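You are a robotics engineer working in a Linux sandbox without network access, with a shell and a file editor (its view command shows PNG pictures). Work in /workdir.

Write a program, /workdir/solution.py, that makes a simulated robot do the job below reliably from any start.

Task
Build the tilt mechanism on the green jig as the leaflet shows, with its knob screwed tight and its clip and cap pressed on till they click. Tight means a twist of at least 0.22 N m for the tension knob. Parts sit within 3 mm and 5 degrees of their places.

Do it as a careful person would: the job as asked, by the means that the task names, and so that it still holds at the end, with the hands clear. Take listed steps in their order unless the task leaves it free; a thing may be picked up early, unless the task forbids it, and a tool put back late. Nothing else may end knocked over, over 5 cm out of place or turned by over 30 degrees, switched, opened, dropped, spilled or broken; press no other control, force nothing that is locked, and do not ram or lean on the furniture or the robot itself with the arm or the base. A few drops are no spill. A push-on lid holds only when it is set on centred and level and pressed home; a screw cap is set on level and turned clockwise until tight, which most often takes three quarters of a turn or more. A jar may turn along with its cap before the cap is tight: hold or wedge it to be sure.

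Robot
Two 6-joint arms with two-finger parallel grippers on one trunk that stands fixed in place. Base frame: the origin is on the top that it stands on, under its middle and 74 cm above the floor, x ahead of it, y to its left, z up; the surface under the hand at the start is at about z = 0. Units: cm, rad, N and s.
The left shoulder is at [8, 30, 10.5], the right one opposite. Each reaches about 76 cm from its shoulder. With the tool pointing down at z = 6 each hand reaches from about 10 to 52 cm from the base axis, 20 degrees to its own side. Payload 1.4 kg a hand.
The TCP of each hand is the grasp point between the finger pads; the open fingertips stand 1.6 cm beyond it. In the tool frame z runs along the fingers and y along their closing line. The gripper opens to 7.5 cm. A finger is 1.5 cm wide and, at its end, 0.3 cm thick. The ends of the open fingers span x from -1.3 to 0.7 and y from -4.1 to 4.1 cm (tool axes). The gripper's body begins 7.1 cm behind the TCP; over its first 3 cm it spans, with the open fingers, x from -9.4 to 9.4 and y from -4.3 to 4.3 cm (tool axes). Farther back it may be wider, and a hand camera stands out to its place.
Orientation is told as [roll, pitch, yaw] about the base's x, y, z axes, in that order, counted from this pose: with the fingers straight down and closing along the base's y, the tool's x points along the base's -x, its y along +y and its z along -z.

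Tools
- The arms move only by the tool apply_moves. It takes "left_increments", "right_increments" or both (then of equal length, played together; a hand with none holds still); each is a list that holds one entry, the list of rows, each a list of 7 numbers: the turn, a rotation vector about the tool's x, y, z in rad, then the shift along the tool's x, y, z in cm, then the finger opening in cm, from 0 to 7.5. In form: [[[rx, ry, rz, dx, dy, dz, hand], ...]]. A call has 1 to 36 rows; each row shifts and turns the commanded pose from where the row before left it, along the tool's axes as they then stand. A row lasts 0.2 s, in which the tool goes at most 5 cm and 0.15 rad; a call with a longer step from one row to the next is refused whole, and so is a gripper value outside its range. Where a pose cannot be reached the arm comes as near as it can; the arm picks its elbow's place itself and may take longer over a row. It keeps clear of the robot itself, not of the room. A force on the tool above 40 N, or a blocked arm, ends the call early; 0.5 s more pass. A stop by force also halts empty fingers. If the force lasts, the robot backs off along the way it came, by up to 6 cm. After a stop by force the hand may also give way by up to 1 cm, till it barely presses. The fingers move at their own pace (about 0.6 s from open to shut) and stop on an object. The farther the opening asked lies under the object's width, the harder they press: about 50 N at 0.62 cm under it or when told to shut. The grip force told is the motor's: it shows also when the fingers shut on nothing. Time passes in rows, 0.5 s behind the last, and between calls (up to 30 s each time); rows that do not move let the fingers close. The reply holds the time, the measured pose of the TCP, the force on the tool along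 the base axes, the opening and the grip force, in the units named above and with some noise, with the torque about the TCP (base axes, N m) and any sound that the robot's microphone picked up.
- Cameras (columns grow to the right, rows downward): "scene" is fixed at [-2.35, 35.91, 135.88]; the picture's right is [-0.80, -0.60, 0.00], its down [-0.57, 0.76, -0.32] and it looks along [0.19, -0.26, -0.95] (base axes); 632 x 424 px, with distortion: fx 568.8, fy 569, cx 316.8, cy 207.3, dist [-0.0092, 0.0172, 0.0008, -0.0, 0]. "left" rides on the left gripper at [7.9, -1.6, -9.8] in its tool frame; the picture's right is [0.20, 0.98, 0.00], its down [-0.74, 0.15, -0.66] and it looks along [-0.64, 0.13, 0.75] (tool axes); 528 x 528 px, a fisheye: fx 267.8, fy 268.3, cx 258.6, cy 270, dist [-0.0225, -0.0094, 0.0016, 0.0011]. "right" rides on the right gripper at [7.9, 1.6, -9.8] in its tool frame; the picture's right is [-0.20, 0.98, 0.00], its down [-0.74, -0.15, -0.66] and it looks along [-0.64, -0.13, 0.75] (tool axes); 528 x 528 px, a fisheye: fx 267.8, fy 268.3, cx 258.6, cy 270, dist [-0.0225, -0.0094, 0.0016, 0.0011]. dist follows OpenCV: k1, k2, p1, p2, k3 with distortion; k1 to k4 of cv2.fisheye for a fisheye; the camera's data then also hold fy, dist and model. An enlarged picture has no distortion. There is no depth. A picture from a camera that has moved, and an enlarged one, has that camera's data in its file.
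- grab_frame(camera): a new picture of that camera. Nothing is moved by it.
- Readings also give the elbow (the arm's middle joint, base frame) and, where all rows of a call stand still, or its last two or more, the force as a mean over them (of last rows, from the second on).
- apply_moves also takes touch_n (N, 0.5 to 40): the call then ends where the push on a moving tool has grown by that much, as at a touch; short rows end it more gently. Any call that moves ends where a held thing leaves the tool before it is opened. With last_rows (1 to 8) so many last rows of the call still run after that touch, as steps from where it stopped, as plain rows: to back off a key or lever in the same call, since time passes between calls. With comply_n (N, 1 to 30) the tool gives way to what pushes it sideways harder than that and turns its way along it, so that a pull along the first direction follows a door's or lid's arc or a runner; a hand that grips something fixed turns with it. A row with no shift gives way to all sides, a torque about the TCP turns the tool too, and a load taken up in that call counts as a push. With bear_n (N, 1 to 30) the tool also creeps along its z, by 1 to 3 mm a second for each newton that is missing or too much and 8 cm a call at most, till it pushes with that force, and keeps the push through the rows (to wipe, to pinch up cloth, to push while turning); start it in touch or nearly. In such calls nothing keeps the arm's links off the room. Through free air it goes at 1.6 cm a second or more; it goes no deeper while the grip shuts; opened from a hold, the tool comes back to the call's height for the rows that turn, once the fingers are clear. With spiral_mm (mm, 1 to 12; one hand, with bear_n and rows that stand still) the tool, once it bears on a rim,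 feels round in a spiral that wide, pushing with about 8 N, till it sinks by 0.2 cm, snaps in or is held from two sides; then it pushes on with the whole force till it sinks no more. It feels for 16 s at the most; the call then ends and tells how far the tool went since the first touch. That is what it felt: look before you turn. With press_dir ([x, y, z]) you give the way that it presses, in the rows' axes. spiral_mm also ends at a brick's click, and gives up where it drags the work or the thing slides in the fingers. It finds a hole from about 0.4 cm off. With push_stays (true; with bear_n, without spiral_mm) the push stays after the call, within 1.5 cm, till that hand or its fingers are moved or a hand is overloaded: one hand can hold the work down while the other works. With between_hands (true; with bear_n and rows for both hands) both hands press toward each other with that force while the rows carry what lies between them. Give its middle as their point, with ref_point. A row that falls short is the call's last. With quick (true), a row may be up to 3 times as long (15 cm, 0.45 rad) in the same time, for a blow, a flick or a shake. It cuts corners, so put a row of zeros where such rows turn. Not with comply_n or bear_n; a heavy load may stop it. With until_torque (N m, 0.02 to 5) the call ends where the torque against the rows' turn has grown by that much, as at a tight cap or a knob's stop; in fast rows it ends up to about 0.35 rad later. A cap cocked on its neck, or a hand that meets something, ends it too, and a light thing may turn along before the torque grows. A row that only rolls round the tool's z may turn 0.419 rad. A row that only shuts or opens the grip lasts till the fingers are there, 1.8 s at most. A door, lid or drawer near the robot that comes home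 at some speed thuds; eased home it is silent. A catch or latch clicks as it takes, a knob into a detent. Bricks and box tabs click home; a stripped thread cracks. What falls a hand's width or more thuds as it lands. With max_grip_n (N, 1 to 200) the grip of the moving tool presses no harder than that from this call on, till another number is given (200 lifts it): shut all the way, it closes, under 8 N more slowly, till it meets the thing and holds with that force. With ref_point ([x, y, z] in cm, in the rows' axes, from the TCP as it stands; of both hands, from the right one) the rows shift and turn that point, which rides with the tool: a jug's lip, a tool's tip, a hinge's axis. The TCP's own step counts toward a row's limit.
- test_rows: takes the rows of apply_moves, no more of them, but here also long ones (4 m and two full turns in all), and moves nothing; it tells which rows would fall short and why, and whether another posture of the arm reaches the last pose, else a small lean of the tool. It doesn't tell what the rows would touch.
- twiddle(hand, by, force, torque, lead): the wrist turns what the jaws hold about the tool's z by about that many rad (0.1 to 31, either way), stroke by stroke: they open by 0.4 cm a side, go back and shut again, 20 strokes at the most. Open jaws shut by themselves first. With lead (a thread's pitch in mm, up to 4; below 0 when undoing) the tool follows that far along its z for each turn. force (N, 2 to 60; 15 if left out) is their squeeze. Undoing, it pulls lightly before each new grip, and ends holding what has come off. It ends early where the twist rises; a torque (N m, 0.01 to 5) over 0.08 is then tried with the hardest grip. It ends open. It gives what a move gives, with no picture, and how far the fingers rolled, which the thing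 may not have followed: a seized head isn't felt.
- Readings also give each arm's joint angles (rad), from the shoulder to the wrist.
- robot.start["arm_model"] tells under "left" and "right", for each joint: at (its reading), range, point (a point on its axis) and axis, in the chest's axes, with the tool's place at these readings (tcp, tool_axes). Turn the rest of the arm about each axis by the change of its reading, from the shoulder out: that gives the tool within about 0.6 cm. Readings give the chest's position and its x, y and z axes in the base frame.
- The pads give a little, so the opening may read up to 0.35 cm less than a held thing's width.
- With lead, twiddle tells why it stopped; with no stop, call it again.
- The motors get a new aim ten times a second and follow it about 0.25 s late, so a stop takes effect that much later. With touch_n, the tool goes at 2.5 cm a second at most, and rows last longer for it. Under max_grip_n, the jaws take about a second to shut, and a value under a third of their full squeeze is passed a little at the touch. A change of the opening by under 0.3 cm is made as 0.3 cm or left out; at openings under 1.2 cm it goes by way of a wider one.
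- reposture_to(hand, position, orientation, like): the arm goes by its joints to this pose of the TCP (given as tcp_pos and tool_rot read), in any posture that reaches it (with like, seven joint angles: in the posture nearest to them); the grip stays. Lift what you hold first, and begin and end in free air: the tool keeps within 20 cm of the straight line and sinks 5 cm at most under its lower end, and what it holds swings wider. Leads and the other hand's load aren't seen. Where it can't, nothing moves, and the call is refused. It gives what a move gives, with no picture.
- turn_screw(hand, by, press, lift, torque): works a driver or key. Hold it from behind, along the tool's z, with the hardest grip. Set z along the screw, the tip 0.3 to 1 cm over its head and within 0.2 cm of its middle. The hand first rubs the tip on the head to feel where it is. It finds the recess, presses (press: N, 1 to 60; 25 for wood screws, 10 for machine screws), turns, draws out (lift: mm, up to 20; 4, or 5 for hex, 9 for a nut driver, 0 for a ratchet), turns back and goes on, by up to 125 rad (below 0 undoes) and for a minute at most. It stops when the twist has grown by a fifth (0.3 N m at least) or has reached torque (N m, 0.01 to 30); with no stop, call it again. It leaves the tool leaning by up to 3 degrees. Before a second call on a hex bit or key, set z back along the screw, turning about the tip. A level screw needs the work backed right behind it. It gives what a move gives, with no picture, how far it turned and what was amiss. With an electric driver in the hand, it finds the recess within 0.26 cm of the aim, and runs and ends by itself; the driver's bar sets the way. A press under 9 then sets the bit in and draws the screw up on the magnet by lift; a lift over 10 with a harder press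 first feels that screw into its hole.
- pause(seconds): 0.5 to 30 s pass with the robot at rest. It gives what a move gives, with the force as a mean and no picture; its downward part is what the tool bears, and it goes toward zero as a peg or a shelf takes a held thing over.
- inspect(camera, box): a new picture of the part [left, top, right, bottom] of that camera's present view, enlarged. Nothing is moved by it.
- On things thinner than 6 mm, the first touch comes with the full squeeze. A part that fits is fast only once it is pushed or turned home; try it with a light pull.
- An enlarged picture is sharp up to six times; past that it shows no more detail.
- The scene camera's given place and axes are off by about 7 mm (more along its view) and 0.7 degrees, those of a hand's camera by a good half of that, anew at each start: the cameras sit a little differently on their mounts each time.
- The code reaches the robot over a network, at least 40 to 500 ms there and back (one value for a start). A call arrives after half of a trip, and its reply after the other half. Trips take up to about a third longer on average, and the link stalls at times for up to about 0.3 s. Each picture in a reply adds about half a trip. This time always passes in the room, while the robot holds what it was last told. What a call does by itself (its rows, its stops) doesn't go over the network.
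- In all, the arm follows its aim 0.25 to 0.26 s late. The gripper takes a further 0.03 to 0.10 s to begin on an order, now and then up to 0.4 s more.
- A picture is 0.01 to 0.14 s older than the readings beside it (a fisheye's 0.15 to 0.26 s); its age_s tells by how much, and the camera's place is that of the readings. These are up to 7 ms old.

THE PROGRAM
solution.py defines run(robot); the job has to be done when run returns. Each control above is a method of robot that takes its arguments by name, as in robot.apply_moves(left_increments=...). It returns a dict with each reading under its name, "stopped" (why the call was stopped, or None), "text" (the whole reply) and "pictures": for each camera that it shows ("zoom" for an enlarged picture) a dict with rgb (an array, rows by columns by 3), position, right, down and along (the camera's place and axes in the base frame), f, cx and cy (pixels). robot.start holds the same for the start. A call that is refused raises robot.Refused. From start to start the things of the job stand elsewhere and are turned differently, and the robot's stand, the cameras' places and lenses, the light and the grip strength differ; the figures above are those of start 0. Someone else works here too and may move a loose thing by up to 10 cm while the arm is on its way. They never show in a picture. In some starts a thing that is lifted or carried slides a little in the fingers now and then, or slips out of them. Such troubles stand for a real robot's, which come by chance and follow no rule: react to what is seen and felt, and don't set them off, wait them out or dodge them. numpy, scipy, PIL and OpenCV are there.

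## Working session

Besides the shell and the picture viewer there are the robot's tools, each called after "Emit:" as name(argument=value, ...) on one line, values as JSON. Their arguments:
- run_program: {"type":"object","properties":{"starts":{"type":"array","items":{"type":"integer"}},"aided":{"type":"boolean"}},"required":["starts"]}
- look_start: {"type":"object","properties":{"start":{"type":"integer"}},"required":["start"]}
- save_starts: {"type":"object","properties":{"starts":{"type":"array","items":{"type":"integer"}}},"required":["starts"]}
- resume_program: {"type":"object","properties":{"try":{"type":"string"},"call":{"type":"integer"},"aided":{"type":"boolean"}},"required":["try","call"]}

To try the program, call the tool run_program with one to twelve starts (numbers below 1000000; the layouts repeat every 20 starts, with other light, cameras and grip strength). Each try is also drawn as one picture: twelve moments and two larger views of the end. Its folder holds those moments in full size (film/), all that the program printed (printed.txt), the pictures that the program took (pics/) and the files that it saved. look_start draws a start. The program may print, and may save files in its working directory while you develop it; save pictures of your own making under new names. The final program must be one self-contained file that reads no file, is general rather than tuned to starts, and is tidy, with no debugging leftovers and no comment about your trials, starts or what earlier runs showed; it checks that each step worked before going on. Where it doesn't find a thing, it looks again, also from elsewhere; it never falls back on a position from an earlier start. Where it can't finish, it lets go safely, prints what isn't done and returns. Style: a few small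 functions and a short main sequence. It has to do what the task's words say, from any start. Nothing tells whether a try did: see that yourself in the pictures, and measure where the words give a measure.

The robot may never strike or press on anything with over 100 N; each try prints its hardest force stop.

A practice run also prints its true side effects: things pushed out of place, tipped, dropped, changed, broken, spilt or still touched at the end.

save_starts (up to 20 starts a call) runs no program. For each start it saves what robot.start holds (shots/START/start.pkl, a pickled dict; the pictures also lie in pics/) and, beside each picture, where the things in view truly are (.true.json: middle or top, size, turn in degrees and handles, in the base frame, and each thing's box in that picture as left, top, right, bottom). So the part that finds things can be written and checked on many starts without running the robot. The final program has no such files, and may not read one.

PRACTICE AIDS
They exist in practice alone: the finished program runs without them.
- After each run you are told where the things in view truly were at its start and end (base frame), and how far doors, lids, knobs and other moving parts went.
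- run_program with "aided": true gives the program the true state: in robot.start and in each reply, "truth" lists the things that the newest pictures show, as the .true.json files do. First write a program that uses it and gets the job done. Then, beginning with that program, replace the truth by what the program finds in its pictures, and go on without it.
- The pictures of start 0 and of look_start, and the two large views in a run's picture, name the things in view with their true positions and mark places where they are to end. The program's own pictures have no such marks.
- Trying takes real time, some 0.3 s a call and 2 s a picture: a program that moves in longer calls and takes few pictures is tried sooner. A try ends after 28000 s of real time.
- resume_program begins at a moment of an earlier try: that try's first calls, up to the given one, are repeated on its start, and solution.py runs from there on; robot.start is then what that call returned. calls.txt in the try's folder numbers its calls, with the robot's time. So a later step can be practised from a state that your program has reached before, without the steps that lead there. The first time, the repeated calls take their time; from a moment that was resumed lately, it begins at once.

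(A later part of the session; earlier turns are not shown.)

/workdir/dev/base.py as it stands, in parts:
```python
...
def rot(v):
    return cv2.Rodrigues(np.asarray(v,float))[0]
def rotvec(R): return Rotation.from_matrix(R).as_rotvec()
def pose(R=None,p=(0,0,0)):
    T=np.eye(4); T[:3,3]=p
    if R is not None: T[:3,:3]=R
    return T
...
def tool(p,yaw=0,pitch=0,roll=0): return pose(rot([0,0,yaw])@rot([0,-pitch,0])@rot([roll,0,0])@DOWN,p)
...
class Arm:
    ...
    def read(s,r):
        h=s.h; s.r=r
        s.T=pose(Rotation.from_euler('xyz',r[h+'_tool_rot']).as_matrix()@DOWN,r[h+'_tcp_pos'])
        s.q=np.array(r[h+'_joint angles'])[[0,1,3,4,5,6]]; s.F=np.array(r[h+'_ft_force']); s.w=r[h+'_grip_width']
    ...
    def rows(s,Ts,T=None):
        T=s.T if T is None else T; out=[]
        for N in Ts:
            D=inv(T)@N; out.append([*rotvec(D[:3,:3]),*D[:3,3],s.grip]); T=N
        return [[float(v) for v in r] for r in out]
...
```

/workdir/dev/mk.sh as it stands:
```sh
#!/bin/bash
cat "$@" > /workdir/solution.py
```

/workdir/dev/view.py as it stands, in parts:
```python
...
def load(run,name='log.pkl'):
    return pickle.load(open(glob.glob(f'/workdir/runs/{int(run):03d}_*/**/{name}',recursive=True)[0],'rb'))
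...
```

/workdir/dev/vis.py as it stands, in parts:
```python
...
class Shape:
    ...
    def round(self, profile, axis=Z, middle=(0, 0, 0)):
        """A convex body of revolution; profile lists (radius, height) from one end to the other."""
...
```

View /workdir/start0/pics/000_scene.png

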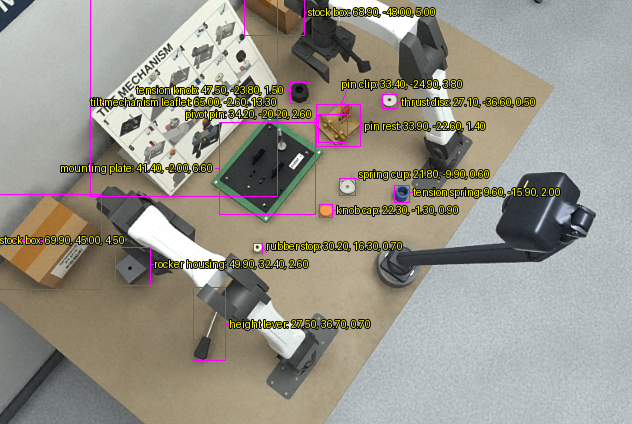

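```bash
cd /workdir; cat dev/pfit.py; cat dev/m5.py; cat dev/m8.py; cat dev/m10.py; cat dev/kin.py
```

```text
for f in 'geo vis dbg'.split(): exec(open(f+'.py').read())
def fingers(w):
    hand=Shape()
    for s in(-1,1):
        def at(x,out,z): return np.array([x,s*(w/2+out),z])
        hand.line(at(.5,0,1.6),at(-.48,0,1.6),pitch=.1).line(at(-.48,0,1.6),at(-2.51,0,-.9),pitch=.15).line(at(.66,0,1.6),at(.66,.26,1.6),pitch=.08)
        hand.line(at(.7,.31,1.4),at(.7,.754,-1.164),pitch=.15).line(at(.7,.754,-1.164),at(.77,1.449,-3),pitch=.15)
        hand.solid([at(x,o,z) for z,xs,os in[(1.6,(-.48,.66),(0,.26)),(-1.16,(-2.72,.7),(0,.75))] for x in xs for o in os])
        hand.solid([at(x,o,z) for z,xs,os in[(-1.16,(-2.72,.7),(0,.75)),(-6,(-9,.75),(.2,2.6))] for x in xs for o in os])
    return hand.block((-9.5,.7),(-4.3,4.3),(-9,-6.4))
def pfit(make,par,free,views,Ts,reaches=(.2,.12,.08,.05,.04),spread=[.05]*3+[1]*3):
    """views: [(pose index, Picture)]"""
    par=dict(par); Ts=list(Ts); T0=list(Ts); p0=dict(par)
    for reach in reaches:
      for rep in range(2):
        sh=make(par); sh2=[make({**par,k:par[k]+1e-5}) for k in free]; nf=len(free); n=nf+6*len(Ts)
        H=np.diag(np.r_[[1/.3**2]*nf,np.tile(np.array(spread)**-2.,len(Ts))]); b=-H@np.r_[[par[k]-p0[k] for k in free],np.ravel([gap(a,c) for a,c in zip(T0,Ts)])]; allm=[]
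        for i,p in views:
            T=Ts[i]; eye=carry(inv(T),p.pose[:3,3]); full=sh.edges(eye); m,uv,nr=p.outline(sh,T)
            if not len(m): continue
            idx=np.argmin(((m[:,None,:6]-full[None,:,:6])**2).sum(2),1)
            win=max(2,reach*p.scale(T[:3,3])); off,g=p.find_edges(uv,nr,m[:,6:],win); w=np.clip((g-.015)/.06,0,1)
            Jm=np.zeros((len(m),n))
            for j,s2 in enumerate(sh2):
                e2=s2.edges(eye)
                if len(e2)==len(full): Jm[:,j]=((p.pixels(carry(T,e2[idx,:3]))-uv)*nr).sum(1)/1e-5
            for j,st in enumerate(1e-5*np.eye(6)): Jm[:,nf+6*i+j]=((p.pixels(carry(nudged(T,st),m[:,:3]))-uv)*nr).sum(1)/1e-5
            sl=max(.6,.3*win); tr=w/(1+(off/sl)**2)**2/(3*sl)**2
            H+=Jm.T@(Jm*tr[:,None]); b+=Jm.T@(off*tr); allm.append(w*(abs(off)<1))
        x=np.linalg.solve(H,b)
        for j,k in enumerate(free): par[k]+=x[j]
        Ts=[nudged(T,x[nf+6*i:nf+6*i+6]) for i,T in enumerate(Ts)]
    sd=np.sqrt(np.diag(inv(H)))
    print(' '.join(f'{k}={par[k]:.3f}({sd[j]:.2f})' for j,k in enumerate(free)),'share',np.round([a.mean() for a in allm],2))
    return par,Ts
def pics_of(L,tags,mount):
    out=[]
    for t in tags:
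        e=L[t]; p=Picture(e['pic']); p.pose=shifted(p.pose,e['T'][:3,:3]@mount); p.blockers=[(fingers(e['w']),e['T'])]; out.append(p)
    return out
def start_fit(sh,p,T,reach=2.5,yaws=(0,)):
    ray=T[:3,3]-p.pose[:3,3]
    c=slide(sh,p,[shifted(T,ray*k)@flat((0,0,0),y) for k in(-.08,-.04,0,.04,.08) for y in yaws],reach)
    return max((refine(sh,[p],C,[.04,.04,.04,1,1,1],(.3,.2,.12,.08,.05)) for C in c),key=lambda f:f.share)
for f in 'geo vis tmpjig dbg'.split(): exec(open(f+'.py').read())
import base
class Rb: pass
cal=pickle.load(open('cal7.pkl','rb'))
for (s,h),D in cal.items():
    rb=Rb(); rb.start=pickle.load(open(f'/workdir/shots/{s}/start.pkl','rb')); A=base.Arm(rb,h)
    D=[d for d in D if d['share']>0.5]
    Rr=[d for d in D if '_r' in d['tag'] or d['tag'].endswith('s0')]
    def pred(x,d,mode):
        T,J=A.fk(d['q']); dq=x[:6].copy()
        if mode>0: dq[1:4]+=x[12:15]*(J[2,1:4]/30)+0
        if mode>0: dq[4:6]+=x[15:17]*(J[2,4:6]/10)
        T2=A.fk(d['q']+dq)[0]
        C=T2@inv(T)@d['C']@pose(x[9:12],rot(x[6:9]))
        if mode>1: C=pose(x[20:23],rot(x[17:20]))@C
        return C
    def res(x,mode,DD):
        r=[]
        for d in DD:
            C=pred(x,d,mode); P=pose([0,0,12.7]); g=gap(C@P,d['Ct']@P); r.append(g*[300,300,300,12,12,12])
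        return np.r_[np.ravel(r),x/np.r_[[.04]*6,[.007]*3,[.4]*3,[.02]*5,[.01]*3,[.5]*3]]
    for mode in(0,1,2):
        r=least_squares(res,np.zeros(23),args=(mode,Rr)); e=r.fun[:-23].reshape(-1,6)/[300,300,300,12,12,12]*[57.3,57.3,57.3,1,1,1]
        x=r.x
        print(s,h,mode,len(Rr),'rms',e.std(0),'dq',np.degrees(x[:6]),'mnt',np.degrees(x[6:9]),x[9:12],'fl',np.degrees(x[12:17]) if mode else '', np.r_[np.degrees(x[17:20]),x[20:]] if mode>1 else '')
    # small moves: residual in joint space
    if s==1:
      for d in D[-24:]:
        C=pred(x,d,2); T,J=A.fk(d['q']); P=inv(d['C'])@d['T']; g=gap(C@P,d['Ct']@P)
        print('  ',d['tag'],np.degrees(np.linalg.solve(J,np.r_[g[3:],g[:3]])),(1000*(d['q']-D[-24]['q'])).round(),d['F'])
exec(open('pfit.py').read())
L={e['tag']:e for e in load(6)}
e=L['hou0z']; p=Picture(e['pic']); f=start_fit(fingers(7.5),Picture(L['hou0raw']['pic']),e['T'],1.5); ML=-e['T'][:3,:3].T@(f.pose[:3,3]-e['T'][:3,3]); print(ML,f.share)
MR=np.array([-1.03,-.26,.875])
def stop(p): return Shape().round([(p['r'],p['z0']),(p['r'],p['z1']),(p['r2'],1.5)]).ring((0,0,1.5),p['c']).ring((0,0,1.5-p['d']),p['h'])
def disc(p): return Shape().round([(p['r'],p['z0']),(p['r'],p['z1']),(p['r2'],.9)]).ring((0,0,.9),p['c']).ring((0,0,.9-p['d']),p['h'])
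def cup(p):
    s=Shape().round([(p['r'],p['z0']),(p['r'],p['z1']),(p['r2'],1.2)]).ring((0,0,1.2),p['c']).ring((0,0,1.2-p['d']),p['h']).ring((0,0,p['fz']),p['fr']); s.solids=[]
    s.solid(np.vstack([circle(Z,16)*2.1+Z*z for z in(0,.26)])); return s
def cap(p): return Shape().round([(p['r'],p['z0']),(p['r'],p['z1']),(p['r2'],1.8)]).round([(p['pr'],p['pz']),(p['pr'],p['z0'])])
def spring(p): return Shape().round([(p['r'],p['z0']),(p['r'],p['z1'])]).ring((0,0,p['z1']),p['h'])
def knob(p):
    a=np.arange(48)*np.pi/24; s=Shape()
    def o(r,z): rr=r+p['a']*np.cos(8*a); return np.c_[rr*np.cos(a),rr*np.sin(a),np.full(48,z)]
    s.loop(o(p['r'],p['z0'])).loop(o(p['r'],p['z1'])).loop(o(p['r2'],3.0)).ring((0,0,3),p['c'])
    return s.solid(np.vstack([circle(Z,16)*(p['r']-p['a'])+Z*z for z in(0,2.9)]))
ims=[]
for mk,par,fix,tag,T,M in[(stop,dict(r=1.1,z0=.03,z1=1.4,r2=1.0,c=.47,d=.1,h=.37),'r','sto',flat([30.2,16.3,0]),ML),
  (disc,dict(r=1.9,z0=.03,z1=.82,r2=1.82,c=.53,d=.09,h=.44),'r','dis',flat([27.1,-36.6,0]),MR),
  (cup,dict(r=2.1,z0=.05,z1=1.12,r2=2.03,c=1.88,d=.1,h=1.78,fz=.3,fr=.45),'r','cup',flat([21.8,-9.9,0]),MR),
  (cap,dict(r=1.6,z0=.65,z1=1.6,r2=1.4,pr=1.05,pz=.1),'r','cap',flat([22.3,-1.3,0]),MR),
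  (spring,dict(r=1.7,z0=.25,z1=3.75,h=1.2),'r','spr',flat([9.6,-15.9,0]),MR),
  (knob,dict(r=2.4,a=.1,z0=.05,z1=2.8,r2=2.2,c=1.1),'r','kno',flat([47.5,-23.8,0],np.radians(35)),MR)]:
    P=pics_of(L,[tag+'0z',tag+'1z'],M); Ts=[start_fit(mk(par),p,T,yaws=(0,.2,.4,.6) if tag=='kno' else (0,)).pose for p in P]
    print(tag,[np.r_[np.degrees(gap(T,t)[:3]),gap(T,t)[3:]] for t in Ts])
    par,Ts=pfit(mk,par,[k for k in par if k!=fix],list(enumerate(P)),Ts)
    ims+=[over(p,[(mk(par),t)]) for p,t in zip(P,Ts)]
montage(ims,'/workdir/pics/a.png',4,420)
exec(open('pfit.py').read())
L={e['tag']:e for e in load(6)}; L.update({e['tag']:e for e in load(5)})
ML=np.array([.23,-.05,.21]); MR=np.array([-1.03,-.26,.875])
def housing(p):
    s=Shape().prism(rectangle((p['a']+p['b'])/2,0,(p['b']-p['a'])/2,p['w']),p['z0'],p['h'])
    s.round([(p['sr'],p['h']),(p['sr'],p['sh'])],middle=(p['sx'],0,0)).ring((p['sx'],0,p['sh']),p['si']).ring((0,0,p['h']),p['hr'])
    for k in(-1,1): s.ring((p['px'],k*p['w'],p['pz']),p['pr'],Y)
    return s
par=dict(a=-14.75,b=2.37,w=2.8,z0=0.03,h=2.58,sr=1.87,sh=5.18,sx=-10,si=1.5,hr=.445,px=-5.75,pz=1.2,pr=.45)
T=flat([49.9,32.4,0],np.radians(78))@pose([6.3,0,0]); P=pics_of(L,[f'hou{i}z' for i in range(4)],ML)
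Ts=[start_fit(housing(par),p,T).pose for p in P]
par,Ts=pfit(housing,par,[k for k in par if k not in('w','z0')],list(enumerate(P)),Ts)
print([gap(T,t)[3:] for t in Ts])
ims=[over(p,[(housing(par),t)]) for p,t in zip(P,Ts)][3:]
def lever(p):
    s=Shape().prism(rectangle(0,0,p['bx'],p['by']),0.03,p['bz']).round([(p['r'],p['p0']),(p['r'],-p['bx'])],X,(0,0,p['rz'])).round([(p['r'],p['bx']),(p['r'],p['t'])],X,(0,0,p['rz']))
    return s.prism(np.array([(p['p0'],-p['w0']),(p['p0'],p['w0']),(p['p1'],p['w1']),(p['p2'],p['w2']),(p['p2'],-p['w2']),(p['p1'],-p['w1'])]),p['pz0'],p['pz1'],False)
par=dict(bx=1.1,by=1.0,bz=1.38,r=.35,rz=.7,t=2.85,p0=-9.1,w0=.85,p1=-13.1,w1=1.45,p2=-13.95,w2=.8,pz0=.15,pz1=1.25)
T=flat([27.5,36.7,0],np.radians(-71))@pose([5.4,0,0]); P=pics_of(L,[f'lev{i}z' for i in range(4)],ML)
Ts=[start_fit(lever(par),p,T).pose for p in P]
par,Ts=pfit(lever,par,[k for k in par if k not in('p2',)],list(enumerate(P)),Ts)
print([gap(T,t)[3:] for t in Ts])
ims+=[over(p,[(lever(par),t)]) for p,t in zip(P,Ts)][:2]
def pin(p):
    s=Shape().round([(p['h2'],p['a']),(p['hr'],p['a2']),(p['hr'],0)],X).round([(p['r'],0),(p['r'],p['n0'])],X).round([(p['nr'],p['n0']),(p['nr'],p['n1'])],X)
    return s.round([(p['r'],p['n1']),(p['r'],p['c']),(p['tr'],p['t'])],X)
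par=dict(h2=.8,a=-1.5,a2=-1.4,hr=.9,r=.4,n0=6.75,nr=.29,n1=7.55,c=7.75,tr=.15,t=8.2)
T=flat([34.2,-20.2,2.6],np.radians(-11))@pose([-3.35,0,0]); P=pics_of(L,[f'p{i}rest' for i in range(4)],MR)
Ts=[start_fit(pin(par),p,T).pose for p in P]
par,Ts=pfit(pin,par,[k for k in par if k not in('hr',)],list(enumerate(P)),Ts)
print([np.r_[np.degrees(gap(T,t)[:3]),gap(T,t)[3:]] for t in Ts])
ims+=[over(p,[(pin(par),t)]) for p,t in zip(P,Ts)][::3]
def clip(p):
    s=Shape().prism(rectangle(0,0,p['hx'],p['hy']),p['hz'],5.58).prism(rectangle(0,0,p['bx'],p['by']),p['sz'],p['hz'])
    for k in(-1,1): s.prism(rectangle(0,k*(p['by']+p['sy'])/2,p['bx'],(p['by']-p['sy'])/2),1.2,p['sz'])
    return s
par=dict(hx=.58,hy=1.18,hz=4.4,bx=.32,by=1.2,sz=3.05,sy=.32)
T=flat([33.4,-24.9,1.0],np.radians(-11))
Ts=[start_fit(clip(par),p,T).pose for p in P]
par,Ts=pfit(clip,par,[k for k in par if k not in('by',)],list(enumerate(P)),Ts)
print([np.r_[np.degrees(gap(T,t)[:3]),gap(T,t)[3:]] for t in Ts])
ims+=[over(p,[(clip(par),t)]) for p,t in zip(P,Ts)][3:]
montage(ims,'/workdir/pics/a.png',3,528)
import numpy as np, pickle
from scipy.spatial.transform import Rotation as Rot
def rot(v):
    v=np.asarray(v,float); a=np.linalg.norm(v)
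    if a<1e-12: return np.eye(3)
    k=v/a; K=np.array([[0,-k[2],k[1]],[k[2],0,-k[0]],[-k[1],k[0],0]])
    return np.eye(3)+np.sin(a)*K+(1-np.cos(a))*K@K
DOWN=np.diag([-1.,1,-1])
class Kin:
    def __init__(s,start,h):
        m=start['arm_model'][h]; idx=[0,1,3,4,5,6]
        s.at=np.array(m['at'])[idx]; s.lim=np.array(m['range'])[idx]
        c=np.array(start['chest position'])
        s.pt=np.array(m['point'])[idx]+c; s.ax=np.array(m['axis'])[idx]
        s.ax/=np.linalg.norm(s.ax,axis=1)[:,None]
        s.tcp=np.array(m['tcp'])+c; s.R0=np.array(m['tool_axes']).T
    def fk(s,q):
        R=np.eye(3); t=np.zeros(3); P=[];A=[]
        for i in range(6):
            P.append(R@s.pt[i]+t); A.append(R@s.ax[i])
            Ri=rot(s.ax[i]*(q[i]-s.at[i]))
            t=R@(s.pt[i]-Ri@s.pt[i])+t; R=R@Ri
        p=R@s.tcp+t; P=np.array(P);A=np.array(A)
        J=np.vstack([np.cross(A,p-P).T,A.T])
        return p,R@s.R0,J,P,A
    def ik(s,p,R,q=None):
        q=s.at.copy() if q is None else q.copy()
        for i in range(60):
            pp,RR,J,_,_=s.fk(q)
            e=np.r_[p-pp,20*Rot.from_matrix(R@RR.T).as_rotvec()]
            if np.linalg.norm(e)<1e-3: return q,True
            J[3:]*=20
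            dq=np.linalg.solve(J.T@J+1.0*np.eye(6),J.T@e); q+=dq*min(1,0.4/np.abs(dq).max())
        return q,False
    def margin(s,q): return np.minimum(q-s.lim[:,0],s.lim[:,1]-q)
if __name__=='__main__':
    st=pickle.load(open('../shots/0/start.pkl','rb')); K=Kin(st,'right')
    for pitch in [0,0.1,0.2,0.35,0.5]:
      for yaw in [0,np.pi/2,2.0]:
        out=[]
        for r in [10,14,18,22,26,30,35,40,45,50,55,60,65]:
            zs=[]
            q=None
            for z in np.arange(0,36,1.):
                R=rot([0,-pitch,0])@rot([0,0,yaw])@DOWN
                qq,ok=K.ik(np.array([6+r,-30,z]),R,q)
                if ok: q=qq
                if ok and K.margin(qq)[:5].min()>0: zs.append(z)
            out.append(f'{r}:{int(min(zs))}-{int(max(zs))}' if zs else f'{r}:x')
        print(pitch,round(yaw,2),' '.join(out))
```

```bash
cd /workdir; cat dev/e3.py; python3 -c "
import pickle
s=pickle.load(open('shots/0/start.pkl','rb'))
print(s.keys()); print(s['arm_model']); 
for k,p in s['pictures'].items(): print(k,{a:b for a,b in p.items() if a!='rgb'})
"; cat shots/0/pics/*scene*.true.json | head -c 3000; ls pics runs
```

```text
def run(robot):
    R=Arm(robot,'right'); L=Arm(robot,'left')
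    J=np.array(truth(robot.start,'mounting plate')['centre']); J[2]=1.3
    rng=np.random.default_rng(1)
    for A in (R,L):
        sg=1 if A.h=='left' else -1
        home=tool([32,30*sg,18],0,0.4); A.joint_to(home)
        az=np.arctan2(J[1]-30*sg,J[0]-6); n=0
        def shot(tag):
            A.read(robot.pause(seconds=0.5)); snap(robot,A,f'{A.h}_{tag}'); LOG[-1]['J']=J
        while n<16:
            yaw=az+rng.uniform(-1.5,1.5); pitch=rng.uniform(0,0.6); d=rng.uniform(0,12)
            T=tool([J[0]-d*np.cos(yaw),J[1]-d*np.sin(yaw),rng.uniform(16,22)],yaw,pitch,rng.uniform(-0.3,0.3))
            C=T@MOUNT[A.h]; uv=project(FISH,apply(inv(C),J+np.array([[9,12,0],[-9,12,0],[9,-12,0],[-9,-12,0]])))
            if A.ik(T,A.q)[1]<0.05 or T[0,3]>44 or np.linalg.norm(uv-264,axis=1).max()>255 or uv[:,1].max()>330: continue
            A.joint_to(T); shot(f'r{n}'); n+=1
        A.joint_to(tool(J+[-7,sg*2,15],az/2,0.3)); shot('s0'); n=1
        for ax in (3,4,5,2):
            for sgn in (1,1,-1,-1,-1,1):
                row=[0,0,0,0,0,0,7.5]; row[ax]=sgn*(0.3 if ax>2 else 0.03); A.send([row]); shot(f's{n}'); n+=1
        A.joint_to(home)
    L.joint_to(tool([28,12,15],0,0.1)); L.fingers(3)
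    R.joint_to(tool([28,-12,20],1.5,0.7)); robot.pause(seconds=0.5)
    p=snap(robot,R,'g0raw'); zoom(robot,R,'g0z',[28,12,19],12,p); LOG[-1]['other']=L.T.copy()
    L.joint_to(tool([28,12,15],-1.5,0.1)); robot.pause(seconds=0.5)
    zoom(robot,R,'g1z',[28,12,19],12,p); LOG[-1]['other']=L.T.copy()
    save()
dict_keys(['stopped', 'text', 'time', 'left_tcp_pos', 'left_tool_rot', 'left_ft_force', 'left_wrist_torque', 'left_grip_width', 'left_gripper_force', 'left_joint angles', 'left_elbow', 'right_tcp_pos', 'right_tool_rot', 'right_ft_force', 'right_wrist_torque', 'right_grip_width', 'right_gripper_force', 'right_joint angles', 'right_elbow', 'chest position', 'chest axes', 'pictures', 'arm_model'])
{'left': {'at': [0.00401, 0.43284, 0.0, 1.26903, 1.4371, 1.56486, 0.00733], 'range': [[-2.58309, 3.01942], [-1.53589, 2.05949], [0.0, 0.0], [0.03491, 3.05433], [-1.53589, 1.53589], [0.03491, 3.10669], [-2.05949, 2.05949]], 'point': [[6.0, 30.0, -4.09], [8.0, 29.99, 0.0], [8.0, 29.99, 0.0], [19.07, 29.94, 23.97], [44.15, 29.84, 26.72], [48.12, 29.83, 19.33], [44.17, 29.82, 15.79]], 'axis': [[0.0, 0.0, -1.0], [0.0041, 1.0, 0.0], [0.0, 0.0, 0.0], [0.0041, 1.0, 0.0], [0.0041, 1.0, 0.0], [1.0, -0.0041, 0.0026], [-0.0025, 0.006, 1.0]], 'slides': [False, False, False, False, False, False, False], 'tcp': [39.81, 29.73, 2.68], 'tool_axes': [[-1.0, -0.0032, -0.0025], [-0.0032, 1.0, -0.006], [0.0025, -0.006, -1.0]]}, 'right': {'at': [0.00436, 0.43424, 0.0, 1.2699, 1.43501, 1.56521, 0.00785], 'range': [[-2.58309, 3.01942], [-1.53589, 2.05949], [0.0, 0.0], [0.03491, 3.05433], [-1.53589, 1.53589], [0.03491, 3.10669], [-2.05949, 2.05949]], 'point': [[6.0, -30.0, -4.09], [8.0, -29.99, 0.0], [8.0, -29.99, 0.0], [19.11, -29.94, 23.95], [44.19, -29.83, 26.64], [48.15, -29.81, 19.25], [44.21, -29.81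, 15.71]], 'axis': [[0.0, 0.0, 1.0], [-0.0044, 1.0, 0.0], [0.0, 0.0, 0.0], [-0.0044, 1.0, 0.0], [-0.0044, 1.0, 0.0], [-1.0, -0.0044, -0.0025], [0.0025, 0.0056, -1.0]], 'slides': [False, False, False, False, False, False, False], 'tcp': [39.85, -29.72, 2.6], 'tool_axes': [[-1.0, 0.0034, -0.0025], [0.0034, 1.0, 0.0056], [0.0025, 0.0056, -1.0]]}}
scene {'position': array([ -2.35,  35.91, 135.88]), 'right': array([-0.8018, -0.5976,  0.    ]), 'down': array([-0.5662,  0.7596, -0.3199]), 'along': array([ 0.1912, -0.2565, -0.9474]), 'f': 568.8, 'cx': 316.8, 'cy': 207.3, 'fy': 569.0, 'dist': array([-0.0092,  0.0172,  0.0008, -0.    ,  0.    ]), 'model': 'radial', 'age_s': 0.044}
right {'position': array([ 32.  , -28.14,  22.87]), 'right': array([0.2062, 0.9785, 0.007 ]), 'down': array([ 0.7351, -0.1596,  0.659 ]), 'along': array([ 0.6459, -0.1307, -0.7522]), 'f': 267.8, 'cx': 258.6, 'cy': 270.0, 'fy': 268.3, 'dist': array([-0.0225, -0.0094,  0.0016,  0.0011]), 'model': 'fisheye', 'age_s': 0.187}
left {'position': array([31.82, 28.19, 23.04]), 'right': array([-0.2057,  0.9786, -0.0062]), 'down': array([0.7348, 0.1586, 0.6595]), 'along': array([ 0.6464,  0.1311, -0.7517]), 'f': 267.8, 'cx': 258.6, 'cy': 270.0, 'fy': 268.3, 'dist': array([-0.0225, -0.0094,  0.0016,  0.0011]), 'model': 'fisheye', 'age_s': 0.206}
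{"time_s": 0.0, "things": [{"name": "rubber stop", "centre": [30.2, 16.3, 0.7], "size": [2.2, 2.2, 1.5], "yaw": -146.0, "tilt": 0, "foot_top_z": [0.0, 1.5], "box": [253, 243, 262, 253]}, {"name": "height lever", "centre": [27.5, 36.7, 0.7], "size": [2.9, 17.1, 1.4], "yaw": -161.0, "tilt": 0, "foot_top_z": [0.0, 1.4], "box": [193, 287, 225, 360]}, {"name": "rocker housing", "centre": [49.9, 32.4, 2.6], "size": [17.4, 5.6, 5.2], "yaw": 78.0, "tilt": 0, "foot_top_z": [0.0, 5.2], "box": [115, 247, 150, 285]}, {"name": "pivot pin", "centre": [34.2, -20.2, 2.6], "size": [1.8, 1.8, 9.7], "yaw": -101.0, "tilt": 90, "foot_top_z": [1.5, 3.6], "box": [318, 114, 347, 142]}, {"name": "spring cup", "centre": [21.8, -9.9, 0.6], "size": [4.2, 4.2, 1.2], "yaw": -140.0, "tilt": 0, "foot_top_z": [0.0, 1.2], "box": [339, 178, 355, 195]}, {"name": "tension spring", "centre": [9.6, -15.9, 2.0], "size": [3.4, 3.4, 4.0], "yaw": -120.0, "tilt": 0, "foot_top_z": [0.0, 4.0], "box": [394, 185, 409, 202]}, {"name": "thrust disc", "centre": [27.1, -36.6, 0.5], "size": [3.8, 3.8, 0.9], "yaw": -142.0, "tilt": 0, "foot_top_z": [0.0, 0.9], "box": [382, 94, 397, 108]}, {"name": "pin clip", "centre": [33.4, -24.9, 3.8], "size": [2.4, 1.2, 5.6], "yaw": -101.0, "tilt": 0, "foot_top_z": [1.0, 6.6], "box": [341, 104, 351, 121]}, {"name": "tension knob", "centre": [47.5, -23.8, 1.5], "size": [5.0, 5.0, 3.0], "yaw": 35.0, "tilt": 0, "foot_top_z": [0.0, 3.0], "box": [290, 82, 309, 103]}, {"name": "knob cap", "centre": [22.3, -1.3, 0.9], "size": [3.2, 3.2, 1.8], "yaw": 166.0, "tilt": 0, "foot_top_z": [0.0, 1.8], "box": [319, 204, 332, 217]}, {"name": "pin rest", "centre": [33.9, -22.6, 1.4], "size": [9.0, 8.0, 2.7], "yaw": -101.0, "tilt": 0, "foot_top_z": [0.0, 2.7], "box": [316, 104, 360, 146]}, {"name": "mounting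 plate", "centre": [41.4, -2.0, 6.6], "size": [20.4, 15.2, 11.1], "yaw": -90.0, "tilt": 0, "foot_top_z": [1.0, 12.1], "box": [219, 122, 315, 214]}, {"name": "stock box", "centre": [69.9, 45.0, 4.5], "size": [17.0, 13.0, 9.0], "yaw": -87.0, "tilt": 0, "foot_top_z": [0.0, 9.0], "box": [-3, 194, 101, 289]}, {"name": "stock box", "centre": [68.9, -48.0, 5.0], "size": [22.0, 15.0, 10.0], "yaw": -92.0, "tilt": 0, "foot_top_z": [0.0, 10.0], "box": [244, -10, 304, 35]}, {"name": "tilt mechanism leaflet", "centre": [65.0, -2.6, 13.3], "size": [42.0, 19.3, 26.5], "yaw": -92.0, "tilt": 0, "foot_top_z": [0.0, 26.5], "box": [90, -10, 277, 196]}]}pics:
a.png
b.png
leaf.png
parts.png
scenes0.png
scenes12.png
scenes18.png
scenes6.png

runs:
002_start1
003_start2
004_start0
005_start0
006_start0
007_start1
007_start8
```

View /workdir/pics/leaf.png

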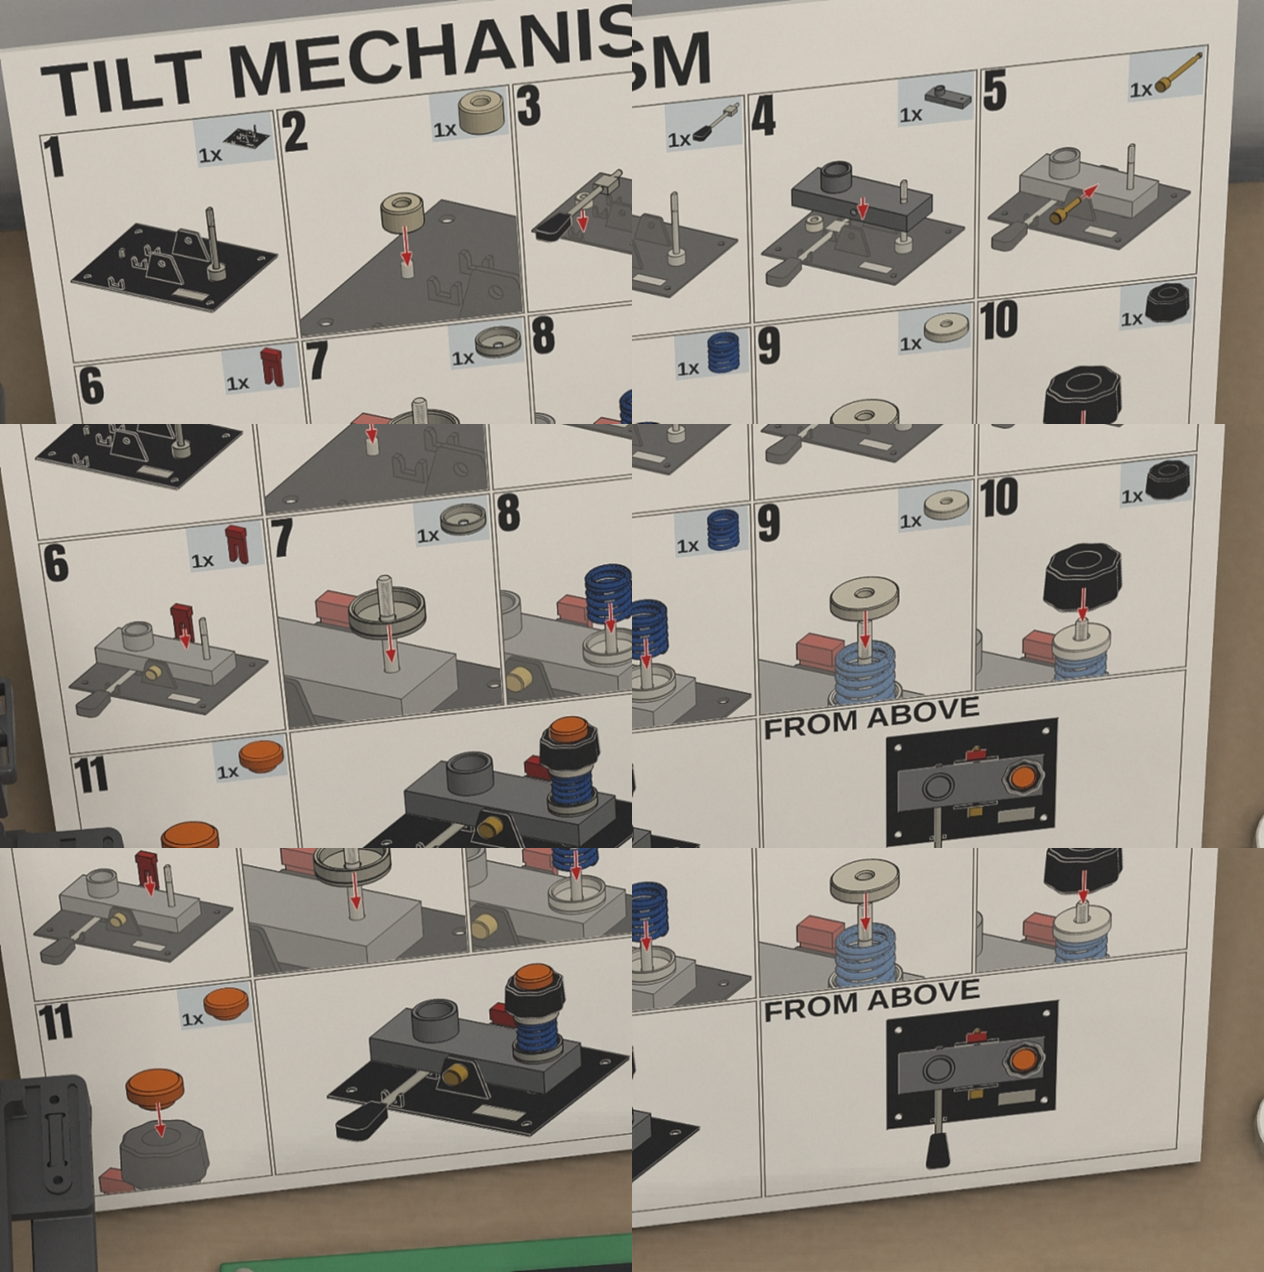

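View /workdir/pics/parts.png

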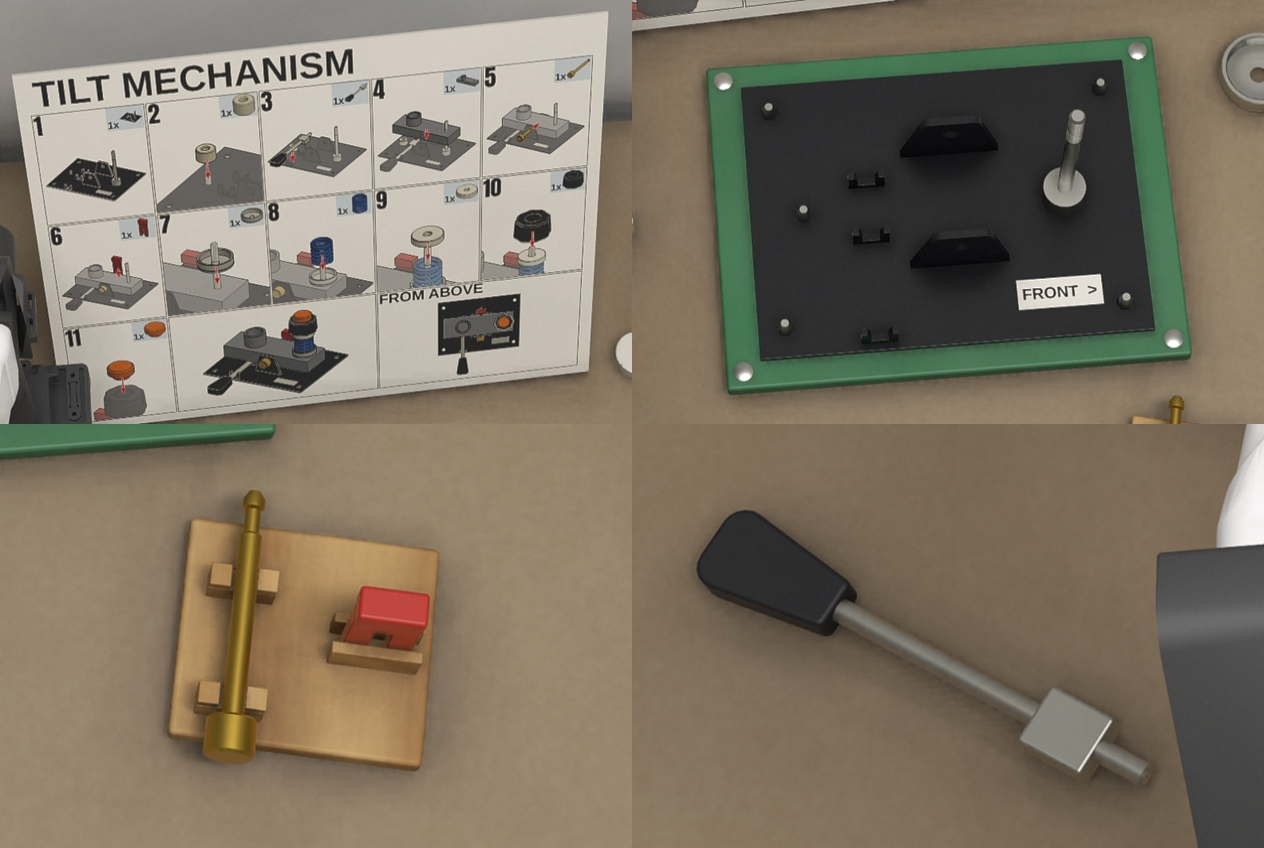

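```bash
cd /workdir; python3 -c "
import json,glob
names=['rubber stop','height lever','rocker housing','pivot pin','spring cup','tension spring','thrust disc','tension knob','knob cap','mounting plate']
print(' '*3+''.join(f'{n[-9:]:>15}' for n in names))
for s in range(20):
    t=json.load(open(glob.glob(f'shots/{s}/pics/*scene*.true.json')[0]))['things']
    d={x['name']:x for x in t}
    print(f'{s:2d} '+''.join((f\"{d[n]['centre'][0]:5.0f},{d[n]['centre'][1]:4.0f}\"+(f\",{d[n]['yaw']:4.0f}\" if n in names[1:4] else '     ')) if n in d else ' '*15 for n in names))
"
```

```text
         bber stop      ght lever      r housing      pivot pin      pring cup      on spring      rust disc      sion knob       knob cap      ing plate
 0    30,  16        28,  37,-161   50,  32,  78   34, -20,-101   22, -10        10, -16        27, -37        48, -24        22,  -1        41,  -2     
 1    22,  31        46,  48, -12   40,  30,  -6   33, -14,-113   21,   4        51, -10        43,  -8        56, -18        27,  15        41,   8     
 2    42,  25        37,  50, 147   33,  33,   7   25,  -2,-102   48, -10        38, -15        56, -20        41, -29        56,  40        41,   8     
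 3    28,   3        30,  40,  51   49,  31,  63   37, -10,-111   18, -10        52, -10        30, -23        21,   6        31,  24        41,   8     
 4    52,  13        30,  36, -77   32,  20,  32   41, -22,-103   27, -32        42, -44        53, -27        25,  -6        47,  18        41,  -2     
 5    29,  19        42,  44, -74   22,  26,  86   39,  -4, -91   48, -10        28,  -8        28, -31        22,  -2        43,  32        41,  13     
 6    22,  10        53,  49,-148   45,  32, 164   34, -10, -76   15,  -2        43, -23        25, -31        42, -33        24,  24        41,   8     
 7    25,  17        32,  27, 171   44,  26,-107   40, -20, -77   24, -29        50, -20        32, -38        23,   1        16,  28        41,  -2     
 8    32,  46        48,  40, 151   21,  12, 123   28,  -4, -84   15, -12        47, -13        24, -18        39, -14        53,  24        41,  13     
 9    36,  -2        40,  53, 143   40,  31,  -5   27,  -2,-118   20,  17        27, -24        42, -14        51, -20        18,  35        41,  13     
10    23,  30        49,  53,  77   50,  41,   8   44, -16,-112   34, -34        22, -13        23,   9        59, -19        25,  16        41,   8     
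11    24,  16        34,  43, -83   43,  33,   3   27, -10, -67   44, -10        53,  -8        52, -24        13, -15        19,  31        41,   8     
12    22,   6        39,  50,-156   34,  31,-173   23,  -3, -73   21, -18        52,  -6        45,  -9        46, -25        18,  14        41,  13     
13    34,  26        18,  43,  71   22,  32, -10   35, -14, -64   23,  -9        44, -30        22, -23        22,   5        28,  13        41,   8     
14    29,  41        41,  33,  34   12,  10, -63   36, -10, -89   36, -36        25,  -5        50, -21        21, -12        28,  50        41,   8     
15    38,  27        25,  40, -96   37,  18, -14   36, -25, -82   46, -24        25, -22        23,  -6        48, -34        16,  19        41,  -2     
16    35,  -8        48,  52, 146   20,  47,-158   44,  -5,-106   30, -24        20,  -4        27, -11        49, -23        23,  26        41,  13     
17    25,  15        29,  39,  46   47,  44,-100   39, -14, -96   32, -31        25,  -5        46, -28        10, -15        49,  27        41,   8     
18    23,   0        49,  32,  87   40,  42, 158   43, -20,-113   24, -16        66, -24        47, -34        16, -40        43,  16        41,  -2     
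19    28,  40        32,  51,-137   17,  -1,-166   41, -14, -88   52, -27        31, -30         9, -16        28, -37         2,  11        36,   3     
```

```bash
cd /workdir; df -h . | tail -1; ls runs/007_start1 runs/007_start1/pics | head -20; head -12 runs/007_start1/calls.txt | cut -c1-250; cat dev/m4.py; cat dev/m3.py
```

```text
/dev/vda        252G  1.8G   80G   3% /
runs/007_start1:
calls.txt
film
film.png
log.pkl
pics
printed.txt
solution.py

runs/007_start1/pics:
000_left.json
000_left.png
000_right.json
000_right.png
000_scene.json
000_scene.png
005_right.json
005_right.png
008_right.json
008_right.png
1 1.4 s apply_moves
2 4.3 s apply_moves
3 5.4 s pause
4 5.4 s grab_frame
5 6.8 s apply_moves
6 7.8 s pause
7 7.9 s grab_frame
8 9.9 s apply_moves
9 10.9 s pause
10 11.0 s grab_frame
11 12.0 s apply_moves
12 13.1 s pause
for f in 'geo vis tmpjig dbg'.split(): exec(open(f+'.py').read())
import time
out={}; ims=[]
for s,L in logs(7).items():
    for e in L:
        if 'J' not in e: continue
        p=Picture(e['pic']); J=pose([*e['J'][:2],0]); t=time.time()
        c=slide(JIG,p,[shifted(J,Z*d) for d in(-1,0,1)],4.0,keep=2)
        f=max((refine(JIG,[p],T,[.1,.1,.1,3,3,3],(1.0,.7,.5,.3,.2,.1,.1)) for T in c),key=lambda f:f.share)
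        D=J@inv(f.pose); Tt=D@e['T']; g=gap(e['T'],Tt)
        out.setdefault((s,e['h']),[]).append(dict(tag=e['tag'],q=e['q'],T=e['T'],C=p.pose,Ct=D@p.pose,F=e['F'],share=f.share,cov=f.covariance))
        if '_r' in e['tag'] and int(e['tag'].split('_r')[1])<7 or s==1 and 'left_s' in e['tag']: print(s,e['tag'],np.degrees(g[:3]),g[3:],round(f.share,2),e['q'],round(time.time()-t,2))
pickle.dump(out,open('cal7.pkl','wb'))
montage([gam(e['pic']['rgb']) for e in L[-2:]],'/workdir/pics/a.png',2,700)
from meas import *
L={e['tag']:e for e in load(5)}
_,Cd=pickle.load(open('c5b.pkl','rb')); use=list(Cd)
V=[(k,L[f'v{i}{t}']['pic']) for k,i in enumerate(use) for t in('raw','all','mid','stud')]
par,Cs=bundle(V,[Cd[i] for i in use],jigm,JP,['gx','gy','gz','g0','lz','lhx','lhy'],rngs=(4,3,2))
Cd=dict(zip(use,Cs)); pickle.dump(Cd,open('c5c.pkl','wb'))
V=[(k,L[f'v{i}mid']['pic']) for k,i in enumerate(use)]
def ear(p,eye):
    E=[]
    for x in (-p['xo'],p['xi']):
        E+=[line([x,p['y']-p['w0'],1.3],[x,p['y']+p['w0'],1.3])]
        for s in(-1,1): E+=[line([x,p['y']+s*p['w0'],1.3],[x,p['y']+s*p['w1'],p['h']],m=0.15)]
        E+=[line([x,p['y']-p['w1'],p['h']],[x,p['y']+p['w1'],p['h']],m=0.15),circle([x,p['y'],p['hz']],p['hr'],20,(0,1,0),(0,0,1))]
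    return np.vstack(E)
VV=[V[j] for j in(0,1,5,6)]
pe,_=bundle(VV,Cs,ear,dict(xo=3.3,xi=2.95,y=-0.5,w0=2.6,w1=1.5,h=5.3,hz=3.9,hr=0.45),['xo','xi','y','w0','w1','h','hz','hr'],rngs=(20,12,8,5,3),movecam=False)
p=L['v8mid']['pic']
a=ortho(p,Cd[8],[-pe['xo'],0,0],[0,-1,0],[0,0,1],(-3,4),(0.8,6.3),80)
b=ortho(p,Cd[8],[-1.65,0,0],[0,-1,0],[0,0,1],(-5.5,-2.2),(0.5,3.8),160)
c=ortho(L['v3mid']['pic'],Cd[3],[0,0,1.3],[0,-1,0],[1,0,0],(-6,1),(-3.5,3.5),80)
montage([draw(p,Cd[8],ear(pe,None)),a,b,c],'/workdir/pics/b.png',2,560)
```

```bash
cd /workdir/dev; cat > e4.py <<'EOF'
def run(robot):
    import os
    print('can read', os.path.exists('/workdir/runs/007_start1/calls.txt'), os.getcwd())
    A=Arm(robot,'left'); rec=[]
    rng=np.random.default_rng(0)
    st={'cmd':A.T.copy()}
    def go(T,tag,step=2.0,tail=0,**kw):
        C=st['cmd']; d=T[:3,3]-C[:3,3]; w=rotvec(T[:3,:3]@C[:3,:3].T)
        n=int(max(np.linalg.norm(d)/step,np.linalg.norm(w)/0.1))+1
        Ts=[pose(rot(w*k/n)@C[:3,:3],C[:3,3]+d*k/n) for k in range(1,n+1)]+[T]*tail
        r=robot.apply_moves(left_increments=[A.rows(Ts,C)],**kw); A.read(r); st['cmd']=T.copy()
        rec.append(dict(tag=tag,cmd=T.copy(),T=A.T.copy(),q=A.q.copy(),F=A.F.copy(),M=np.array(r['left_wrist_torque']),stop=r['stopped'],text=r['text'],t=r['time']))
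        return r
    def wait(tag):
        r=robot.pause(seconds=0.5); A.read(r)
        rec.append(dict(tag=tag,cmd=st['cmd'].copy(),T=A.T.copy(),q=A.q.copy(),F=A.F.copy(),M=np.array(r['left_wrist_torque']),stop=None,text=r['text'],t=r['time']))
    for P,yaw,lean in(([40,22,14],-.2,.35),([22,22,8],-.3,.1)):
        go(tool(P,yaw,lean),'big'); wait('wait')
        for k in range(40):
            s=[.05,.1,.2,.5,1.0][k%5]
            C=st['cmd']; go(pose(rot(rng.normal(size=3)*s*.02)@C[:3,:3],C[:3,3]+rng.normal(size=3)*s*.7),'small')
            if k%8==4: wait('wait')
    # touching the table
    A.grip=0
    for kw in(dict(touch_n=4),dict(touch_n=8),dict(touch_n=15),dict(bear_n=6)):
        go(tool([20,22,6],-.3,.1),'over'); 
        r=go(tool([20,22,-1],-.3,.1) if 'touch_n' in kw else st['cmd'],'down',step=.3,tail=0 if 'touch_n' in kw else 20,**kw); print(kw,A.T[:3,3].round(2),A.F,r['stopped'],'|',r['text'][-300:].replace('\n',' ') if 'bear_n' in kw else '')
        wait('wait'); print('  wait',A.T[:3,3].round(2),A.F)
        st['cmd']=A.T.copy()
        for k in range(4):
            go(pose(p=[0,0,.3])@st['cmd'],'up'); print('  up',(A.T[:3,3]-st['cmd'][:3,3]).round(2),A.F)
    go(tool([20,22,10],-.3,.1),'over')
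    pickle.dump(rec,open('rec.pkl','wb'))
EOF
./mk.sh base.py e4.py
```

```text
(no output)
```

Emit:
run_program(starts=[0])

```text
start 0: the program ran to its end; ended at 125 s after 123 calls; force stops 0; side effects: none; picture: runs/008_start0/film.png
truly, at the start (base frame, cm): rubber stop middle [30.2, 16.3, 0.7], turned -146.0 degrees; height lever middle [27.5, 36.7, 0.7], turned -161.0 degrees; rocker housing middle [49.9, 32.4, 2.6], turned 78.0 degrees; pivot pin middle [34.2, -20.2, 2.6], turned -101.0 degrees; spring cup middle [21.8, -9.9, 0.6], turned -140.0 degrees; tension spring middle [9.6, -15.9, 2.0], turned -120.0 degrees; thrust disc middle [27.1, -36.6, 0.5], turned -142.0 degrees; pin clip middle [33.4, -24.9, 3.8], turned -101.0 degrees; tension knob middle [47.5, -23.8, 1.5], turned 35.0 degrees; knob cap middle [22.3, -1.3, 0.9], turned 166.0 degrees; pin rest middle [33.9, -22.6, 1.4], turned -101.0 degrees; mounting plate middle [41.4, -2.0, 6.6], turned -90.0 degrees; stock box middle [69.9, 45.0, 4.5], turned -87.0 degrees; stock box middle [68.9, -48.0, 5.0], turned -92.0 degrees; tilt mechanism leaflet middle [65.0, -2.6, 13.3], turned -92.0 degrees
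truly, at the end (base frame, cm): rubber stop middle [30.2, 16.3, 0.7], turned -146.0 degrees; height lever middle [27.5, 36.7, 0.7], turned -161.0 degrees; rocker housing middle [49.9, 32.4, 2.6], turned 78.0 degrees; pivot pin middle [34.2, -20.2, 2.6], turned -101.0 degrees; spring cup middle [21.8, -9.9, 0.6], turned -140.0 degrees; tension spring middle [9.6, -15.9, 2.0], turned -120.0 degrees; thrust disc middle [27.1, -36.6, 0.5], turned -142.0 degrees; pin clip middle [33.4, -24.9, 3.8], turned -101.0 degrees; tension knob middle [47.5, -23.8, 1.5], turned 35.0 degrees; knob cap middle [22.3, -1.3, 0.9], turned 166.0 degrees; pin rest middle [33.9, -22.6, 1.4], turned -101.0 degrees; mounting plate middle [41.4, -2.0, 6.6], turned -90.0 degrees; stock box middle [68.9, -48.0, 5.0], turned -92.0 degrees; tilt mechanism leaflet middle [65.0, -2.6, 13.3], turned -92.0 degrees
can read True /workdir/runs/008_start0
{'touch_n': 4} [19.94 21.92  1.71] [-1.2 -1.2  1.5] stopped in row 17 (left hand): the force on the tool changed by as much as was asked; the commanded pose now lies on the row's line, as far along as the tool got | 
  wait [19.96 21.92  1.71] [-3.5 -0.1  0.5]
  up [ 0.11 -0.05 -0.08] [-1.  -0.4 -2.4]
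  up [ 0.03 -0.01 -0.13] [ 0.  -1.4 -1.6]
  up [ 0.01 -0.07 -0.17] [-1.   0.  -2.1]
  up [ 0.09 -0.06 -0.11] [ 0.6  0.2 -2.2]
{'touch_n': 8} [19.98 22.01  1.71] [ 0.5 -0.5  1.4] stopped in row 17 (left hand): the force on the tool changed by as much as was asked; the commanded pose now lies on the row's line, as far along as the tool got | 
  wait [19.98 22.01  1.71] [-0.3  0.   0.9]
  up [ 0.01 -0.02 -0.12] [ 0.2 -0.4 -3.2]
  up [ 0.04  0.07 -0.06] [-0.4 -1.8 -2.4]
  up [ 0.03  0.04 -0.02] [ 0.  -0.2 -1.9]
  up [ 0.01  0.02 -0.02] [-0.6  0.7 -2.5]
{'touch_n': 15} [19.99 22.    1.7 ] [1.3 1.5 3. ] stopped in row 17 (left hand): the force on the tool changed by as much as was asked; the commanded pose now lies on the row's line, as far along as the tool got | 
  wait [19.99 22.    1.7 ] [1.4 0.  3.1]
  up [ 0.01  0.03 -0.13] [ 0.   0.4 -2.2]
  up [ 0.03  0.02 -0.09] [ 0.8  0.  -1.9]
  up [ 0.05  0.01 -0.12] [ 0.8  1.1 -2.5]
  up [ 0.07  0.02 -0.17] [ 0.7 -1.  -3. ]
{'bear_n': 6} [20.23 21.98  3.06] [ 2.1 -1.6  1.5] None | idth: 7.5 right_gripper_force: 0.0 right_joint angles: [0.005, 0.435, 0.0, 1.271, 1.435, 1.566, 0.009] right_elbow: [19.09, -29.89, 34.5] left joints allow a turn about the tool's z of: [0.0, -2.094] chest position: [-0.0, -0.01, 10.51] chest axes: [[1.0, 0.0, 0.0], [0.0, 1.0, 0.0], [0.0, 0.0, 1.0]]
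  wait [20.23 21.99  3.05] [ 1.6 -0.6  1.3]
  up [ 0.07  0.02 -0.16] [ 0.2 -1.3 -1.7]
  up [ 0.06 -0.03 -0.17] [ 0.1  0.2 -2.4]
  up [ 0.09 -0.06 -0.16] [ 0.1 -0.2 -2.3]
  up [ 0.01  0.03 -0.07] [ 0.6  0.8 -2.7]
```

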